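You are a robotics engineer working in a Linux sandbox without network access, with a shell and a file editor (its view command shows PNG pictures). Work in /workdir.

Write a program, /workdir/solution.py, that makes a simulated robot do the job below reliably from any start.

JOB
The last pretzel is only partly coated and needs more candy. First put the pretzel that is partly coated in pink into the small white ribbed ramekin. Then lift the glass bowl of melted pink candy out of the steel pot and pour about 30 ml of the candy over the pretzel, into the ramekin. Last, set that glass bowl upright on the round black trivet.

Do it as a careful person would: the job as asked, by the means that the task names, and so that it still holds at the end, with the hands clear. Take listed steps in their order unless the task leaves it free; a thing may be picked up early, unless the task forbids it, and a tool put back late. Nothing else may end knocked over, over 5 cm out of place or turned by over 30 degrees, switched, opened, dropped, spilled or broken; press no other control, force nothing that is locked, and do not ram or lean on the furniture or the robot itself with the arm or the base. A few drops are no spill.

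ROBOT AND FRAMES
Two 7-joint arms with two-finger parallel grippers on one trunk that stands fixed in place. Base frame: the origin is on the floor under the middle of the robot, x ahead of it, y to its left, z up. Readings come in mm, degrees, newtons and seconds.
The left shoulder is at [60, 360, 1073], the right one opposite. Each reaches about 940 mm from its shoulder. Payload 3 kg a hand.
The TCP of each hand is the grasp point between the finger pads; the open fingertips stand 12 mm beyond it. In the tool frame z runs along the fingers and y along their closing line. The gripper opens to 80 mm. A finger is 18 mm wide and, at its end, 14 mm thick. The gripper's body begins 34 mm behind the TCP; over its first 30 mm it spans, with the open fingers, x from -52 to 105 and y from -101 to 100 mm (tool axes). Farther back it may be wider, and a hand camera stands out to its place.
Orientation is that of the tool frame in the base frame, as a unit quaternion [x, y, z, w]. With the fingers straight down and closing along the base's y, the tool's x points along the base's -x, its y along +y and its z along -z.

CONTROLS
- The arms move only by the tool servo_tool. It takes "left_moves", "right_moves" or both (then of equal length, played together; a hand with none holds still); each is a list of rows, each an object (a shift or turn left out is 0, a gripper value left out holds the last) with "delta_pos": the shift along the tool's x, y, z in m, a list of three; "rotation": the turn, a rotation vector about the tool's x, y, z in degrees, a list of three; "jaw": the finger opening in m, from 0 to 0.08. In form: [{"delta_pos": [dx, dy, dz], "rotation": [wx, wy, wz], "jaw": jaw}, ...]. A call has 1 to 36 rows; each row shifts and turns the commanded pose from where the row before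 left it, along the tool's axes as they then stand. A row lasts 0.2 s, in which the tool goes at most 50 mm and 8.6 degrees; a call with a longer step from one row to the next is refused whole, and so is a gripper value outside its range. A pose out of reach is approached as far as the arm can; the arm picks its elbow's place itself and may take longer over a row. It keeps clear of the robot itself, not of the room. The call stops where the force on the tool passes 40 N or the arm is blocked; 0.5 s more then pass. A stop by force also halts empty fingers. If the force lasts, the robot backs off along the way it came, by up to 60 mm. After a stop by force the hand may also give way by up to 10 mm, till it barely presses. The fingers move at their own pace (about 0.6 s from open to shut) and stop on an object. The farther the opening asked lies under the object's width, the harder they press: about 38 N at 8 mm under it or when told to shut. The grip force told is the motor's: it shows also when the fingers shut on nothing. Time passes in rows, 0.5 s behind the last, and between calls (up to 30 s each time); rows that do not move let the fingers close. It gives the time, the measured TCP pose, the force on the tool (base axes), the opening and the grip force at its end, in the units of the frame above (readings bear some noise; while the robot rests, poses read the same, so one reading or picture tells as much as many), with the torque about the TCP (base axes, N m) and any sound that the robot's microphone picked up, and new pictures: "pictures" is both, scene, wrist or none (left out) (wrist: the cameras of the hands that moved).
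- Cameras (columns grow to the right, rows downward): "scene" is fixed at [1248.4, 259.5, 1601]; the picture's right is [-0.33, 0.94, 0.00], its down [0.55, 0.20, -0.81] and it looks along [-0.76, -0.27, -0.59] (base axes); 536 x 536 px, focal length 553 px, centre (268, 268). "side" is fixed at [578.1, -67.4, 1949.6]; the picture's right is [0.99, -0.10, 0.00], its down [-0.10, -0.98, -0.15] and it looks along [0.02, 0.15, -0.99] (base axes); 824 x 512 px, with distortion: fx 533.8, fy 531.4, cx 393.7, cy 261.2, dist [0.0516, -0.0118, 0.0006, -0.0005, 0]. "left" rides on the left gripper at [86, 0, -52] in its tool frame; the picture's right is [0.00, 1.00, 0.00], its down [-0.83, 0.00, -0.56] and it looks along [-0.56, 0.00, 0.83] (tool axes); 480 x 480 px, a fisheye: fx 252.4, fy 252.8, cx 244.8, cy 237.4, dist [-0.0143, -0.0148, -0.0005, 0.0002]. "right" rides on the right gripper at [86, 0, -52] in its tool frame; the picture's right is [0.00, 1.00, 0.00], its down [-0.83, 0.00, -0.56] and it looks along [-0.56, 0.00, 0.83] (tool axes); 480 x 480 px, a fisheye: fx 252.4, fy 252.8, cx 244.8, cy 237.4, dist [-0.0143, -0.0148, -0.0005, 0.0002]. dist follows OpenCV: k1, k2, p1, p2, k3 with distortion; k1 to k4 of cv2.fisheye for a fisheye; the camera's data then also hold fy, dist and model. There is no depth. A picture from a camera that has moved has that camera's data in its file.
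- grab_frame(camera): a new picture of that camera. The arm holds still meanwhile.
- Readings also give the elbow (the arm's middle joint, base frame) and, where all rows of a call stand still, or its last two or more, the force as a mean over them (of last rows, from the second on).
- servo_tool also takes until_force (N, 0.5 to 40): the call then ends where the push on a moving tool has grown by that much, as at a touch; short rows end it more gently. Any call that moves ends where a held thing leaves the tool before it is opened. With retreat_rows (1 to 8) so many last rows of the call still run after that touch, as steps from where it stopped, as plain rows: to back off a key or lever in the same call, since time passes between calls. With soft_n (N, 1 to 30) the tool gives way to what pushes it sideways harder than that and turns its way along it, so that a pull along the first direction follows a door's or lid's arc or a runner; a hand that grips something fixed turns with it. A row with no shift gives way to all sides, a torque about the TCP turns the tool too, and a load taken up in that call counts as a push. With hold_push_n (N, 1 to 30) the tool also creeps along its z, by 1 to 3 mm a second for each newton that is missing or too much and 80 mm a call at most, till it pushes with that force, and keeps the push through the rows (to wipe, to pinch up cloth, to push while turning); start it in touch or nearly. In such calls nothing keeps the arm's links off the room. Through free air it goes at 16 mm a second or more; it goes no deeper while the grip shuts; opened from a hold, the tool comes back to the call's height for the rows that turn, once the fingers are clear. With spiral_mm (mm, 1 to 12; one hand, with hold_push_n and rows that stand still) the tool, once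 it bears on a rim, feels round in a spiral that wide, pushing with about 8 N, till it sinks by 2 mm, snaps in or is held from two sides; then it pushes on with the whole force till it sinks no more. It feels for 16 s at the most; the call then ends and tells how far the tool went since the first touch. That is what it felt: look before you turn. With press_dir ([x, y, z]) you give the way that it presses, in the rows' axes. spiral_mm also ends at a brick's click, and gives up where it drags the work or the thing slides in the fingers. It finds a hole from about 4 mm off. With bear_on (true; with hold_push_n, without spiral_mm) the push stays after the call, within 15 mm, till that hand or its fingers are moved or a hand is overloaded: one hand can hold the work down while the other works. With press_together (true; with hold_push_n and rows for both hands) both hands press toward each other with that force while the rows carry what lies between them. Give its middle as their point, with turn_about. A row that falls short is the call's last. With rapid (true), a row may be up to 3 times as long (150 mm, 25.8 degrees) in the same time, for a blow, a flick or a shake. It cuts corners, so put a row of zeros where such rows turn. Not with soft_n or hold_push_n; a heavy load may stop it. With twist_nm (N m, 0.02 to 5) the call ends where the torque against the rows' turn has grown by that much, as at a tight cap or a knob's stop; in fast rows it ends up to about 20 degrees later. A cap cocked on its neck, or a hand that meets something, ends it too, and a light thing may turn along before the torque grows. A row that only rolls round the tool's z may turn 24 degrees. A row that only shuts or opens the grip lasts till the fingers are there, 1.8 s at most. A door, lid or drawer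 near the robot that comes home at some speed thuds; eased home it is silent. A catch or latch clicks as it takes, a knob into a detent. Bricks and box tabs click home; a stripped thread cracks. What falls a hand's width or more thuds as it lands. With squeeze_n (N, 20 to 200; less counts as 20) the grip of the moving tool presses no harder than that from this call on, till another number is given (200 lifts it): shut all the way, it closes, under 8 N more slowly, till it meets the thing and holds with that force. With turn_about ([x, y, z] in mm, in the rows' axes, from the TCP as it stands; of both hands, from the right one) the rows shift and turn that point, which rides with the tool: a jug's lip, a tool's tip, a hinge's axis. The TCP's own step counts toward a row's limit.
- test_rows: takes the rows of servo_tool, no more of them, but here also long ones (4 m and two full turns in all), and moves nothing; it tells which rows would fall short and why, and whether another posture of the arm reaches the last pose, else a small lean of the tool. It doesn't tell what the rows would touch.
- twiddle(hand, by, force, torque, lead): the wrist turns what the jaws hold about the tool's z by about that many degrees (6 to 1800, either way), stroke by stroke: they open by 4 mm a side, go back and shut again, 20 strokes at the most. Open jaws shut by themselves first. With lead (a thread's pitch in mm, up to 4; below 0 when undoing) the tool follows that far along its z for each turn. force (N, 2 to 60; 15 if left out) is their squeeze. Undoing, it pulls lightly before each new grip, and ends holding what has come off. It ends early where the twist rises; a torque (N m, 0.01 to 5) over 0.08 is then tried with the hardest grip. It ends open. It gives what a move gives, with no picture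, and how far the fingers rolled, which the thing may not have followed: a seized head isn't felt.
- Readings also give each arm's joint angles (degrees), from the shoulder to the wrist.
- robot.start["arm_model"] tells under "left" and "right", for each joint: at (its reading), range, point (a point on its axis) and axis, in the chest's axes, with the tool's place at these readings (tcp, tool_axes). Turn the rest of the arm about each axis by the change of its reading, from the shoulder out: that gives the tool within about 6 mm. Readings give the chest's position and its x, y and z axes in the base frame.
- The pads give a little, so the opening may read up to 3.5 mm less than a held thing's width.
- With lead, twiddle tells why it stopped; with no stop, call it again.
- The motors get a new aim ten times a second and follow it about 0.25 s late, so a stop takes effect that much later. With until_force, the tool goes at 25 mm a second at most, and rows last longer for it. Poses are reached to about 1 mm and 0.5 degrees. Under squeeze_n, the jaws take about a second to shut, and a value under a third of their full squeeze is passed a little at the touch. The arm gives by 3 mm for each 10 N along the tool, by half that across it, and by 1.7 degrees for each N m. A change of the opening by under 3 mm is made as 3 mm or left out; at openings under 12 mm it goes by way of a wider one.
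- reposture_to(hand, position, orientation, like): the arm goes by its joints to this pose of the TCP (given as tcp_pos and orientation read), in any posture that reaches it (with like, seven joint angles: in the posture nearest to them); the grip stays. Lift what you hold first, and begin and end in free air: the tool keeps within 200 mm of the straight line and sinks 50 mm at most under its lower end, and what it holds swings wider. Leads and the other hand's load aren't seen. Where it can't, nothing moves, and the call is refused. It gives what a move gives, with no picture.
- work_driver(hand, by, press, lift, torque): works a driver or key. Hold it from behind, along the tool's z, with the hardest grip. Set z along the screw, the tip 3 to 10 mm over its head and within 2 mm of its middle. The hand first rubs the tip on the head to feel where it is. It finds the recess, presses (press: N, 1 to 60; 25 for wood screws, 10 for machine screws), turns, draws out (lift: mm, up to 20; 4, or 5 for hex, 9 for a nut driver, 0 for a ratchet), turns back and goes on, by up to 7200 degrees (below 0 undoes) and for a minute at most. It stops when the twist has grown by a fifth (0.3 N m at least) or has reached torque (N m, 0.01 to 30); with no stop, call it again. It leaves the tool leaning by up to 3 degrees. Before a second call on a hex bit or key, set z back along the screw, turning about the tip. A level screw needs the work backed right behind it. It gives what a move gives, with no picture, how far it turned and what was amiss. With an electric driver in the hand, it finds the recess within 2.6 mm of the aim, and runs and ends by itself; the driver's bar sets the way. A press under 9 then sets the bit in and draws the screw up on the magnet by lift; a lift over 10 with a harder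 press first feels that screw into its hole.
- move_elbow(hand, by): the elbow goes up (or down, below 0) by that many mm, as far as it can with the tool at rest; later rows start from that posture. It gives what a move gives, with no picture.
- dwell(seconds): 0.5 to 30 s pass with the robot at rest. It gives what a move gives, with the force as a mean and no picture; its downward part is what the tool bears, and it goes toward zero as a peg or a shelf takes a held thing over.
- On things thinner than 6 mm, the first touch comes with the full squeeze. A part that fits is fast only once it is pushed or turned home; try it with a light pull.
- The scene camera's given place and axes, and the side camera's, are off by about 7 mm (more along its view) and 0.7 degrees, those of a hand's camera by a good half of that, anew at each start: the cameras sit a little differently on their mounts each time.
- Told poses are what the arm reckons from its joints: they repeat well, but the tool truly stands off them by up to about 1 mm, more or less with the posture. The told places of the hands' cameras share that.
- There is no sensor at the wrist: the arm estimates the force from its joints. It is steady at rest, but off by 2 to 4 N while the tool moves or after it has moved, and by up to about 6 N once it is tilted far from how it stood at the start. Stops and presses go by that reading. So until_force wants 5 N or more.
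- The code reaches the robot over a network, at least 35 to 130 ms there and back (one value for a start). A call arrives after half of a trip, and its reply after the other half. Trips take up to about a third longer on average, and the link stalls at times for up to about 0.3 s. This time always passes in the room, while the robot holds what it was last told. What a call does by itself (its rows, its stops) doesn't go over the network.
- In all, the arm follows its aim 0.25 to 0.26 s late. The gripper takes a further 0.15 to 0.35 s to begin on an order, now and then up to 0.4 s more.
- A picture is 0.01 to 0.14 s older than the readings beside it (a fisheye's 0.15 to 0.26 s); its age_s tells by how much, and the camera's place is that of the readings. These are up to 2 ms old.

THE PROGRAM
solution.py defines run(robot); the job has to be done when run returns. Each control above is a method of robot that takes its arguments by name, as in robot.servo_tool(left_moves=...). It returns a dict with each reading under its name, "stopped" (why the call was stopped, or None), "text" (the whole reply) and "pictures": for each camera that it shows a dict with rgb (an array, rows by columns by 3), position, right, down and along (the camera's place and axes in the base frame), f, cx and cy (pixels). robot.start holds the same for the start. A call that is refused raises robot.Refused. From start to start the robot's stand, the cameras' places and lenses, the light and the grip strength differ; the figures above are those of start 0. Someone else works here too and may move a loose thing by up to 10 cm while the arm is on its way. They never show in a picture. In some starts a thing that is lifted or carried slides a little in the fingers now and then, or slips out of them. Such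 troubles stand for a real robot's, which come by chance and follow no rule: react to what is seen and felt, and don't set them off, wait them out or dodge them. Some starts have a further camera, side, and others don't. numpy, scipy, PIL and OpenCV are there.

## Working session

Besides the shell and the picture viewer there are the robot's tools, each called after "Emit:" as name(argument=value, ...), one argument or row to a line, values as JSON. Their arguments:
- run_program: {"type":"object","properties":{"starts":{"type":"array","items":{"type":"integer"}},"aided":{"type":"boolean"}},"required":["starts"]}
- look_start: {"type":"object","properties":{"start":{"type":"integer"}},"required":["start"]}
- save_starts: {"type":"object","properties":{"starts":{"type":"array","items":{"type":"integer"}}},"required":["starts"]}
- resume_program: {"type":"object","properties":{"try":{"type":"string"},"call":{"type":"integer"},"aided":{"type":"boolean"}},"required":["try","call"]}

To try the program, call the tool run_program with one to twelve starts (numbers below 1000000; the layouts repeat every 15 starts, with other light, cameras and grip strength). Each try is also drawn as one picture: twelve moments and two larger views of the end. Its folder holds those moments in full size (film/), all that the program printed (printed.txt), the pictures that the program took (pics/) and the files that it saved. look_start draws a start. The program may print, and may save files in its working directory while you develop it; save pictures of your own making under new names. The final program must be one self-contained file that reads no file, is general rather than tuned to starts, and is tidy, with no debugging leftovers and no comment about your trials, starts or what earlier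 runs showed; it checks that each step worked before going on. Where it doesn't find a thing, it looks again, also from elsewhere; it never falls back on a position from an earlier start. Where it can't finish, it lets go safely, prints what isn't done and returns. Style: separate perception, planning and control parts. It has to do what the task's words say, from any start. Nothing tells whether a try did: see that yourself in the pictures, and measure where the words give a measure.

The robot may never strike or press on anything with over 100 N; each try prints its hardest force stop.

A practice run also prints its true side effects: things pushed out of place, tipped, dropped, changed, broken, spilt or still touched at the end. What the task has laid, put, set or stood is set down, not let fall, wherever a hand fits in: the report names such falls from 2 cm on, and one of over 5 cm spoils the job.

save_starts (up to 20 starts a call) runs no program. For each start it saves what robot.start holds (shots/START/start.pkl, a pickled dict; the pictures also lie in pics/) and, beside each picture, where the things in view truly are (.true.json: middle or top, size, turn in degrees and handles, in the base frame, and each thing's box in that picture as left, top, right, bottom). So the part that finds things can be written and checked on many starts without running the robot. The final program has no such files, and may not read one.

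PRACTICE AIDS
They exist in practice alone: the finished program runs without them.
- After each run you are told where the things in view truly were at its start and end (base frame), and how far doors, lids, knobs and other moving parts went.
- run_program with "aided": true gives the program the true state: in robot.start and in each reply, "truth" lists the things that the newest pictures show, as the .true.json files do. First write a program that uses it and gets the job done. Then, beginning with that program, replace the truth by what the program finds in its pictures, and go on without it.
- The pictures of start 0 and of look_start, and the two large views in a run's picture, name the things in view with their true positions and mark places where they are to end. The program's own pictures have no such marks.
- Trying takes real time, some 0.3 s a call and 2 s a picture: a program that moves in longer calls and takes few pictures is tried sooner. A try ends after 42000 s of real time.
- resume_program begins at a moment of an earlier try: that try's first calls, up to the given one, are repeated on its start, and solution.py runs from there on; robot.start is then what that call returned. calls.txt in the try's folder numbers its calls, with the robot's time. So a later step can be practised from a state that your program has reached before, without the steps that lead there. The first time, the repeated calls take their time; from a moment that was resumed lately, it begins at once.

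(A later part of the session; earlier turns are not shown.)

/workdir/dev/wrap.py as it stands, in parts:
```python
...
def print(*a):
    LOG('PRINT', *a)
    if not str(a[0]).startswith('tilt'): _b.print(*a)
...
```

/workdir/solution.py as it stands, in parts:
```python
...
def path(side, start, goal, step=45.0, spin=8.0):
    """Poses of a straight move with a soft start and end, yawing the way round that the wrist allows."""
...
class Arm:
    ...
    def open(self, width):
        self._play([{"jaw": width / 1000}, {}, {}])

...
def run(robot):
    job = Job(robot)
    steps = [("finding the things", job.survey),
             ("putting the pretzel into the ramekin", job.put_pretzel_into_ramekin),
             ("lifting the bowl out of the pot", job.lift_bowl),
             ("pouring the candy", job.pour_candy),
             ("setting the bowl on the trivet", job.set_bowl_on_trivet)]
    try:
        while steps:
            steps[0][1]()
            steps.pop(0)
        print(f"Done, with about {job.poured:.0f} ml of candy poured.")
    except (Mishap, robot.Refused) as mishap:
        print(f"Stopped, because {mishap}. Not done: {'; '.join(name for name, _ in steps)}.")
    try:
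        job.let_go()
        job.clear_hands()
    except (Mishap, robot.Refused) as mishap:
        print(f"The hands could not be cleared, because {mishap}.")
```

```bash
cd /workdir; python3 - <<'E'
s=open('runs/049_start201/solution.py').read()
k='print(f"The hands could not be cleared, because {mishap}.")'
assert s.count(k)==1
open('final_v3.py','w').write(s[:s.index(k)+len(k)]+'\n')
import re
t=open('final_v3.py').read()
print('lines',t.count('\n'),'max len',max(map(len,t.splitlines())))
names=set(re.findall(r'^\s*(?:def|class) (\w+)',t,re.M))|set(re.findall(r'\b[A-Z][A-Z_]{2,}\b',t))
print('unused',[n for n in names if len(re.findall(r'\b'+n+r'\b',t))<2])
print('suspect',re.findall(r'truth|DEV\b|pickle|(?<![.\w ])open\(|imwrite',t))
E
python3 -m py_compile final_v3.py && diff final_v2.py final_v3.py; nproc; for d in runs/052*; do stat -c '%y %n' $d/solution.py $d/film.png; ls -tr --full-time $d/k_* | sed -n '1p;$p' | awk '{print "   ",$7,$9}'; done
```

```text
lines 1339 max len 120
unused ['TCP', 'INTER_NEAREST', 'TM_CCOEFF_NORMED', 'MORPH_CLOSE', 'MORPH_ELLIPSE', '__matmul__', 'run']
suspect []
413,415c413,415
< def find_candy(camera, near, reach, bottom, fills=(12, 22, 32, 42)):
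<     """Middle of the candy's surface, near one of these heights over a bowl's foot that is at `bottom`."""
<     vote, place = max((_likeliest_ring(camera, at(near, bottom + fill), reach, CANDY_SHORE) for fill in fills),
---
> def find_candy(camera, near, reach, foot):
>     """Middle of the candy's surface, however full the bowl is; `foot` is the height that the bowl stands at."""
>     vote, place = max((_likeliest_ring(camera, at(near, foot + fill), reach, CANDY_SHORE) for fill in (12, 22, 32, 42)),
419c419
<     place, share = fit_ring(camera, place, CANDY_SHORE, free_height=10 if len(fills) > 1 else 1)
---
>     place, share = fit_ring(camera, place, CANDY_SHORE, free_height=10)
782c782,783
< LIGHT_GRIP = 3.3  # N
---
> LIGHT_GRIP = 2.5  # N
> JAW_NUDGE = 2.1  # a change of the opening that the jaws make as their least step, 3 mm
809a811,814
>     def is_pinching(self):
>         return self.gap > 15 and self.squeeze > LIGHT_GRIP / 3
> 
>     @property
861,862c866,867
<     def pinch(self, widest, narrowest):
<         """Shuts a little farther each time, to a light grip that spares a brittle thing; tells if it has one.
---
>     def pinch(self, width):
>         """Shuts on a brittle thing of about that width till the grip is just firm; tells whether it is.
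864,865c869,870
<         The jaws step by whole millimetres and press hard where a step leaves them wider than asked.
<         So the opening asked lies just above where a step will end, as judged from several readings.
---
>         The jaws press hard if they are told to shut while they touch, or to shut far. So they take
>         only their least step, and back off between tries.
867,875c872,879
<         for width in range(widest, narrowest, -1):
<             gaps = []
<             for spare in (15, 11, 6):
<                 self.open(width + spare)
<                 gaps.append(self.gap)
<             gap = float(np.mean([reading - round(reading - self.gap) for reading in gaps]))
<             self._play([{"jaw": (gap - round(gap - width) + 0.3) / 1000}], squeeze_n=20)
<             if self.squeeze > LIGHT_GRIP:
<                 return True
---
>         gap = width + 4
>         for _ in range(9):
>             self.open(gap + 4)
>             for _ in range(2):
>                 self.open(self.gap - JAW_NUDGE)
>                 if self.squeeze > LIGHT_GRIP:
>                     return True
>             gap = self.gap
908c912
<         self.grip_azimuth = None
---
>         self.grip_choice, self.grip_azimuth = 0, None  # which of the places on the bowl's rim is gripped
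1016c1020
<         if not arm.pinch(PRETZEL_WIDTH - 3, PRETZEL_WIDTH - 13):
---
>         if not arm.pinch(PRETZEL_WIDTH):
1019c1023
<         if arm.squeeze < LIGHT_GRIP / 2:
---
>         if not arm.is_pinching:
1031c1035
<             if arm.squeeze < 1:
---
>             if not arm.is_pinching:
1050c1054
<         if arm.gap > 15 and arm.squeeze > 1:
---
>         if arm.is_pinching:
1069c1073,1075
<                     self.find_bowl(attempt - 2)
---
>                     self.grip_choice = attempt - 2
>                     self.find_bowl()
>                 self.hover_over_rim()
1088c1094
<     def find_bowl(self, choice=0):
---
>     def find_bowl(self):
1101c1107,1122
<         self.grip_azimuth = azimuths[choice % len(azimuths)]
---
>         self.grip_azimuth = azimuths[self.grip_choice % len(azimuths)]
> 
>     def hover_over_rim(self):
>         """Brings the hand over the rim, and looks from above again unless the bowl shows where it was."""
>         seen_twice = False
>         for _ in range(ATTEMPTS):
>             aim = self.candy
>             self.left.move(rim_grip(self.rim_in_pot(), self.grip_azimuth).shifted(50 * UP), width=32)
>             seen, share = fit_ring(self.left.look(), aim, CANDY_SHORE)
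>             if share > 0.4:
>                 self.candy = seen
>             if share > 0.4 or seen_twice:
>                 return
>             self.find_bowl()
>             seen_twice = level_distance(self.candy, aim) < 3
>         raise Mishap("the bowl does not stay in one place")
1106,1115d1126
<         for _ in range(ATTEMPTS):
<             aim = self.rim_in_pot()
<             arm.move(rim_grip(aim, self.grip_azimuth).shifted(50 * UP), width=32)
<             seen = find_candy(arm.look(), aim, 110, aim[2] - BOWL_HEIGHT, [self.fill])
<             if seen is not None and level_distance(seen, aim) < 25:
<                 break
<             self.find_bowl()
<         else:
<             raise Mishap("the bowl does not stay in one place")
<         self.candy = seen
1300c1311
<         if self.right.gap > 15 and self.right.squeeze > 1:
---
>         if self.right.is_pinching:
2
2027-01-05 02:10:13.437052125 +0000 runs/052_start201/solution.py
1970-01-01 00:00:00.000000000 +0000 runs/052_start201/film.png
    02:10:28.809207850 runs/052_start201/k_002_right.pkl
    02:31:33.129309311 runs/052_start201/k_224_left.pkl
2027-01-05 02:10:13.277956211 +0000 runs/052_start207/solution.py
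1970-01-01 00:00:00.000000000 +0000 runs/052_start207/film.png
    02:10:31.632115469 runs/052_start207/k_002_right.pkl
    06:25:51.415420644 runs/052_start207/k_351_left.pkl
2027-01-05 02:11:29.584713010 +0000 runs/052_start30/solution.py
1970-01-01 00:00:00.000000000 +0000 runs/052_start30/film.png
    02:11:44.927467943 runs/052_start30/k_002_right.pkl
    02:33:39.423512454 runs/052_start30/k_276_left.pkl
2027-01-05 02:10:16.233886975 +0000 runs/052_start33/solution.py
1970-01-01 00:00:00.000000000 +0000 runs/052_start33/film.png
    02:10:33.954238110 runs/052_start33/k_002_right.pkl
    02:31:30.651517955 runs/052_start33/k_228_left.pkl
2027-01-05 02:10:15.636663178 +0000 runs/052_start40/solution.py
1970-01-01 00:00:00.000000000 +0000 runs/052_start40/film.png
    02:10:32.929263617 runs/052_start40/k_002_right.pkl
    02:33:17.382438009 runs/052_start40/k_308_left.pkl
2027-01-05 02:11:32.595467423 +0000 runs/052_start45/solution.py
1970-01-01 00:00:00.000000000 +0000 runs/052_start45/film.png
    02:11:47.073053468 runs/052_start45/k_002_right.pkl
    02:32:34.949050018 runs/052_start45/k_231_left.pkl
```

```bash
cd /workdir; python3 - <<'E'
import glob,os,collections
R=collections.defaultdict(list)
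for d in sorted(glob.glob('runs/*')):
    k=glob.glob(d+'/k_*.pkl')
    if not k or not os.path.exists(d+'/solution.py'): continue
    n=sum(1 for _ in open(d+'/calls.txt')) if os.path.exists(d+'/calls.txt') else 0
    first=min(int(os.path.basename(f).split('_')[1]) for f in k if os.path.basename(f).split('_')[1].isdigit()) if any(os.path.basename(f).split('_')[1].isdigit() for f in k) else -1
    done='Done' in open(d+'/printed.txt').read() if os.path.exists(d+'/printed.txt') else False
    R[d[5:8]].append('%.0fmin/%dc%s'%((max(map(os.path.getmtime,k))-os.path.getmtime(d+'/solution.py'))/60,n,'D' if done else ''))
for r,v in R.items():
    if len(v)<=4 and any('D' in x for x in v): print(r,*v)
E
for d in runs/042*; do echo "$d: $(tr '\n' ' ' < $d/printed.txt | cut -c1-330)"; done; for d in runs/049*; do echo "$d: $(grep -E '^(Trying|Lining|Stopped|Done|The hands)' $d/printed.txt | tr '\n' ' ' | cut -c1-330)"; done; cmp final_v2.py runs/042_start101/solution.py && echo v2==042
```

```text
013 5min/80cD 3min/71c 5min/81cD
018 11min/112cD 9min/93cD 9min/92cD 9min/92cD
020 19min/212cD 18min/188cD 15min/202cD 16min/186cD
runs/042_start101: Done, with about 30 ml of candy poured. 
runs/042_start102: Trying the bowl again: the bowl does not stay in one place. Trying the bowl again: the bowl does not stay in one place. Trying the bowl again: the bowl does not stay in one place. Trying the bowl again: the bowl does not stay in one place. Done, with about 31 ml of candy poured. 
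runs/042_start103: Done, with about 29 ml of candy poured. 
runs/042_start104: Trying the pretzel again: the right arm was stopped: stopped in row 2 (right hand): the held thing left the tool; the commanded pose is now the measured one. Done, with about 30 ml of candy poured. 
runs/042_start105: Done, with about 30 ml of candy poured. 
runs/042_start106: Done, with about 31 ml of candy poured. 
runs/042_start107: Done, with about 30 ml of candy poured. 
runs/042_start108: Done, with about 30 ml of candy poured. 
runs/042_start109: Done, with about 30 ml of candy poured. 
runs/042_start110: Trying the bowl again: the bowl does not stay in one place. Trying the bowl again: the bowl does not stay in one place. Trying the bowl again: the bowl does not stay in one place. Trying the bowl again: the bowl does not stay in one place. Done, with about 30 ml of candy poured. 
runs/042_start111: Done, with about 31 ml of candy poured. 
runs/042_start112: Done, with about 30 ml of candy poured. 
runs/049_start102: Done, with about 30 ml of candy poured. 
runs/049_start104: Done, with about 30 ml of candy poured. 
runs/049_start110: Done, with about 31 ml of candy poured. 
runs/049_start201: Lining up the pour again: the ramekin has moved. Stopped, because the left arm was stopped: stopped in row 6 (left hand): the held thing left the tool; the commanded pose is now the measured one. Not done: pouring the candy; setting the bowl on the trivet. 
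runs/049_start202: Done, with about 30 ml of candy poured. 
runs/049_start203: Done, with about 30 ml of candy poured. 
runs/049_start204: Done, with about 29 ml of candy poured. 
runs/049_start205: Done, with about 30 ml of candy poured. 
runs/049_start206: Done, with about 30 ml of candy poured. 
runs/049_start207: Done, with about 30 ml of candy poured. 
runs/049_start208: Done, with about 30 ml of candy poured. 
runs/049_start209: Done, with about 30 ml of candy poured. 
v2==042
```

```bash
cd /workdir; cp final_v3.py solution.py; tail -n +1340 runs/049_start201/solution.py | cut -c1-190 | head -120
```

```text
# ---------------- development wrapper (not part of the final program) ----------------
import pickle as _pk, builtins as _b, sys as _sys, traceback as _tb
_log = open('log.txt', 'w')
def LOG(*a):
    _log.write(' '.join(str(x) for x in a) + '\n'); _log.flush()
def print(*a):
    LOG('PRINT', *a)
    if not str(a[0]).startswith('tilt'): _b.print(*a)
_count = [0]; _job = [None]
class _Spy:
    def __init__(s, robot): s.r = robot; s.start = robot.start; s.Refused = robot.Refused; s.n = 0; s.last = dict(robot.start)
    def __getattr__(s, name):
        f = getattr(s.r, name)
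        def call(**kw):
            r = f(**kw); s.n += 1; s.last.update(r)
            who = [fr.name for fr in _tb.extract_stack()[:-1] if fr.name not in ('_play', 'follow', 'call')][-2:]
            sides = [h for h in ('left', 'right') if h + '_moves' in kw]
            for h in sides:
                p = Pose(np.array(r[h + '_tcp_pos']), Rotation.from_quat(r[h + '_orientation']).as_matrix())
                yaw, lean = yaw_and_lean(h, p.axes)
                LOG(s.n, '/'.join(who), h[0], len(kw[h + '_moves']), 't%.1f' % r['time_s'], p.pos.tolist(), 'yaw %.1f' % yaw, np.round(lean[:2], 1).tolist(), 'F', r[h + '_wrist_force'], 'gap
            for c, p in r.get('pictures', {}).items():
                j = _job[0]
                extra = dict(truth=r.get('truth'), t=s.last['time_s'], who=who, gap=s.last[c + '_finger_gap'], mount=getattr(j, c).mount if j else None, counter=j.counter,
                             left=(s.last['left_tcp_pos'], s.last['left_orientation']), hold=None if j.hold is None else (j.usual_hold.pos, j.usual_hold.axes), held=None if j.hold is None el
                _pk.dump(dict(p, **extra), open('k_%03d_%s.pkl' % (s.n, c), 'wb'))
                T = {t['name']: t for t in r.get('truth') or []}
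                LOG(s.n, '/'.join(who), 'PIC', c, *['%s %s y%s t%s' % (n[:5], T[n]['centre'], T[n]['yaw'], T[n]['tilt']) for n in ('pink dipped pretzel', 'ramekin', 'glass dipping bowl', 'tr
            return r
        return call
_init = Job.__init__
def _init2(self, robot):
    _init(self, robot); _job[0] = self
Job.__init__ = _init2
def WEIGH(job):
    R = job.right; Q = DOWN; R.open(22)
    R.rise_to(1130); R.travel(view_from_above('right', at(job.ramekin, 945), 215)); k = job.see_ramekin(R.look(), job.ramekin, 60)
    if k is None: k = job.ramekin
    scale = np.array([_x0[0] + 25, -565])
    g = np.array([k[0], k[1] + 42, 953.])
    R.rise_to(1130); R.travel(Pose(g + [0, 0, 160], Q)); R.move(Pose(g + [0, 0, 30], Q)); R.move(Pose(g, Q), step=8)
    R.shut(); R.move(Pose(g + [0, 0, 130], Q), step=15)
    h = np.array([scale[0] + 15, scale[1] + 42, 953. + 19])
    R.move(Pose(h + [0, 0, 111], Q), step=25); R.move(Pose(h + [0, 0, 30], Q), step=25); R.feel_toward(Pose(h - [0, 0, 3], Q), force=8, step=4); R.open(22); R.move(Pose(h + [0, 0, 90], Q))
    c = np.array([scale[0] - 60, scale[1], 933.])
    R.move(view_pose(c + [-60, 0, 150], c, heading(0.), 10)); cam = R.look()
    from PIL import Image
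    Image.fromarray(cam.rgb).save('scale.png')
_upd = Flow.update
def _upd2(self, seconds, tilted, seen):
    _upd(self, seconds, tilted, seen); j = _job[0]
    LOG('POUR t %.1f tilt %.2f raw %.1f ml %.1f rate %.2f aim %s' % (j.left.time, j.tilt, seen, self.ml, self.rate, np.round(j.aim[:2], 1).tolist()))
Flow.update = _upd2
def DRY():
    def dry(self, pour):
        self.tilt = READY_TILT
        self.tilt_bowl(pour, 30, 1.5); self.check_hold(); self.gauge(self.right.glance())
        self.tilt_bowl(pour, 39, 1.5); self.left.robot.dwell(seconds=DEV.get('wait', 1))
        self.check_hold(); self.right.glance(); self.tilt_bowl(pour, 10, 2.5)
    Job.pour_in_turns = dry
_x0 = [0]
_sv = Job.survey
def _sv2(self):
    _sv(self); _x0[0] = 560 + 50 * round((self.trivet[0] - 560) / 50)
    if 'targets' in DEV:
        globals()['TARGET_ML'] = DEV['targets'][int(self.counter * 1e6) % len(DEV['targets'])]; LOG('TARGET', TARGET_ML)
Job.survey = _sv2
_run = run
def run(robot):
    spy = _Spy(robot)
    try:
        _run(spy)
        j = _job[0]; LOG('JOB', j.counter, j.left.mount, j.right.mount, j.fill, j.candy, j.ramekin, j.trivet)
        if DEV.get('weigh'): WEIGH(j)
    except Exception:
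        _b.print(_tb.format_exc()[-900:])
DEV = {}
DEV['weigh']=1
```

Emit:
run_program(
  starts=[301,302],
)

```text
start 301: the program ran to its end; ended at 243 s after 210 calls; force stops 0; side effects: none; picture: runs/054_start301/film.png
truly, at the start (base frame, mm): pink dipped pretzel middle [560.0, -209.0, 937.0], turned -90.0 degrees; ramekin middle [650.0, -60.0, 938.0], turned -90.0 degrees; glass dipping bowl middle [590.0, 277.0, 1038.0], turned -90.0 degrees; trivet middle [560.0, -210.0, 924.0], turned -90.0 degrees; steamer insert middle [599.0, 280.0, 1025.0], turned -80.0 degrees; steel pot middle [599.0, 279.0, 988.0], turned -80.0 degrees; small glass bowl middle [568.0, 105.0, 934.0], turned -90.0 degrees; parchment box lid middle [783.0, -237.0, 956.0], turned to -0.0 degrees (shut 0.0, open 150.0); parchment paper box middle [783.0, -237.0, 935.0], turned -143.0 degrees; kitchen scale middle [585.0, -565.0, 924.0], turned -90.0 degrees; ribbed spoon middle [581.0, 20.0, 923.0], turned -6.0 degrees; dial middle [820.0, -430.0, 963.0], turned to 0.0 degrees (shut 0.0, open 355.0); kitchen towel middle [639.0, 395.0, 917.0], its own corners [[473.0, 566.0, 917.0], [519.0, 198.0, 917.0], [803.0, 224.0, 917.0], [765.0, 588.0, 917.0]], 100% lying open; parchment sheet middle [641.0, 26.0, 917.0], its own corners [[489.0, 300.0, 915.0], [496.0, -272.0, 926.0], [790.0, -192.0, 946.0], [794.0, 300.0, 915.0]], 99% lying open; kitchen scale tare button middle [499.0, -620.0, 934.0], slid to -0.0 (shut 0.0, open 2.0)
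truly, at the end (base frame, mm): pink dipped pretzel middle [650.0, -65.0, 928.0], turned -89.0 degrees; ramekin middle [650.0, -60.0, 938.0], turned -90.0 degrees; glass dipping bowl middle [561.0, -214.0, 970.0], turned -28.0 degrees; trivet middle [560.0, -210.0, 924.0], turned -90.0 degrees; steamer insert middle [599.0, 280.0, 1025.0], turned -80.0 degrees; steel pot middle [598.0, 279.0, 988.0], turned -80.0 degrees; kitchen towel middle [639.0, 395.0, 917.0], its own corners [[473.0, 566.0, 917.0], [519.0, 198.0, 917.0], [803.0, 224.0, 917.0], [765.0, 588.0, 917.0]], 100% lying open; kitchen scale middle [585.0, -565.0, 924.0], turned -90.0 degrees; kitchen scale tare button middle [499.0, -620.0, 934.0], slid to -0.0 (shut 0.0, open 2.0); small glass bowl middle [568.0, 105.0, 934.0], turned -90.0 degrees; parchment box lid middle [783.0, -237.0, 956.0], turned to -0.0 degrees (shut 0.0, open 150.0); dial middle [820.0, -430.0, 963.0], turned to 0.0 degrees (shut 0.0, open 355.0); parchment paper box middle [783.0, -237.0, 935.0], turned -143.0 degrees; kitchen timer middle [820.0, -430.0, 932.0], turned -105.0 degrees; lid middle [800.0, -575.0, 974.0], turned -87.0 degrees; ribbed spoon middle [581.0, 20.0, 923.0], turned -6.0 degrees
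truly, parts that move: parchment box lid turns from 0 (shut) to 150 (open) degrees: -0 at the start, -0 to -0 on the way, -0 at the end; dial turns from 0 (shut) to 355 (open) degrees: 0 at the start, 0 to 0 on the way, 0 at the end; kitchen scale tare button slides from 0 (shut) to 2 (open) mm: -0 at the start, -0 to -0 on the way, -0 at the end; fourth island drawer slides from 0 (shut) to 420 (open) mm: 0 at the start, 0 to 0 on the way, 0 at the end
Done, with about 30 ml of candy poured.

start 302: the program ran to its end; ended at 246 s after 232 calls; force stops 0; side effects: none; picture: runs/054_start302/film.png
truly, at the start (base frame, mm): pink dipped pretzel middle [610.0, -209.0, 937.0], turned -90.0 degrees; ramekin middle [700.0, -60.0, 938.0], turned -90.0 degrees; glass dipping bowl middle [640.0, 277.0, 1038.0], turned -90.0 degrees; trivet middle [610.0, -210.0, 924.0], turned -90.0 degrees; steamer insert middle [649.0, 280.0, 1025.0], turned -79.0 degrees; steel pot middle [648.0, 280.0, 988.0], turned -80.0 degrees; small glass bowl middle [618.0, 105.0, 934.0], turned -90.0 degrees; ribbed spoon middle [631.0, 20.0, 923.0], turned -6.0 degrees; parchment sheet middle [691.0, 26.0, 917.0], its own corners [[539.0, 300.0, 915.0], [546.0, -271.0, 926.0], [840.0, -192.0, 945.0], [844.0, 300.0, 915.0]], 99% lying open; kitchen towel middle [689.0, 395.0, 917.0], its own corners [[523.0, 566.0, 917.0], [569.0, 198.0, 917.0], [853.0, 224.0, 917.0], [815.0, 588.0, 917.0]], 100% lying open; parchment box lid middle [833.0, -237.0, 956.0], turned to -0.0 degrees (shut 0.0, open 150.0)
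truly, at the end (base frame, mm): pink dipped pretzel middle [700.0, -64.0, 928.0], turned -89.0 degrees; ramekin middle [700.0, -59.0, 938.0], turned -90.0 degrees; glass dipping bowl middle [608.0, -215.0, 970.0], turned -32.0 degrees; trivet middle [610.0, -209.0, 924.0], turned -90.0 degrees; steamer insert middle [649.0, 280.0, 1025.0], turned -79.0 degrees; steel pot middle [648.0, 279.0, 988.0], turned -79.0 degrees; kitchen towel middle [689.0, 395.0, 917.0], its own corners [[523.0, 566.0, 917.0], [569.0, 198.0, 917.0], [853.0, 224.0, 917.0], [815.0, 588.0, 917.0]], 100% lying open; kitchen scale middle [635.0, -565.0, 924.0], turned -90.0 degrees; kitchen scale tare button middle [549.0, -620.0, 934.0], slid to -0.0 (shut 0.0, open 2.0); small glass bowl middle [618.0, 105.0, 934.0], turned -90.0 degrees; parchment box lid middle [833.0, -237.0, 956.0], turned to -0.0 degrees (shut 0.0, open 150.0)
truly, parts that move: parchment box lid turns from 0 (shut) to 150 (open) degrees: -0 at the start, -0 to -0 on the way, -0 at the end; dial turns from 0 (shut) to 355 (open) degrees: 0 at the start, 0 to 0 on the way, 0 at the end; kitchen scale tare button slides from 0 (shut) to 2 (open) mm: -0 at the start, -0 to -0 on the way, -0 at the end
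Done, with about 30 ml of candy poured.
```

```bash
cd /workdir; cmp solution.py runs/054_start301/solution.py && cmp solution.py final_v3.py && echo "solution.py is the file just run"
```

```text
solution.py is the file just run
```

View /workdir/runs/054_start301/film.png

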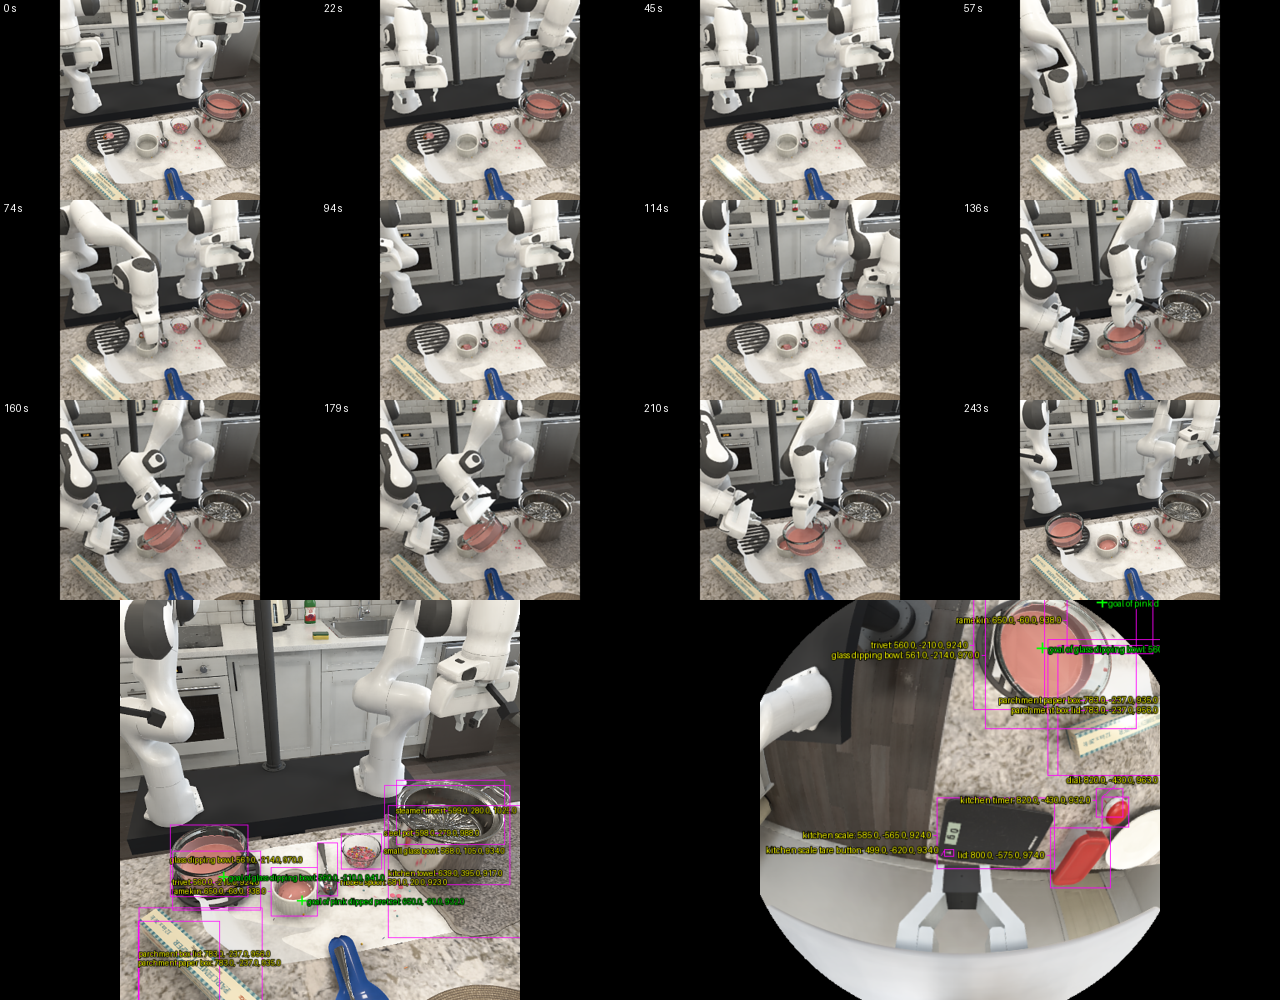

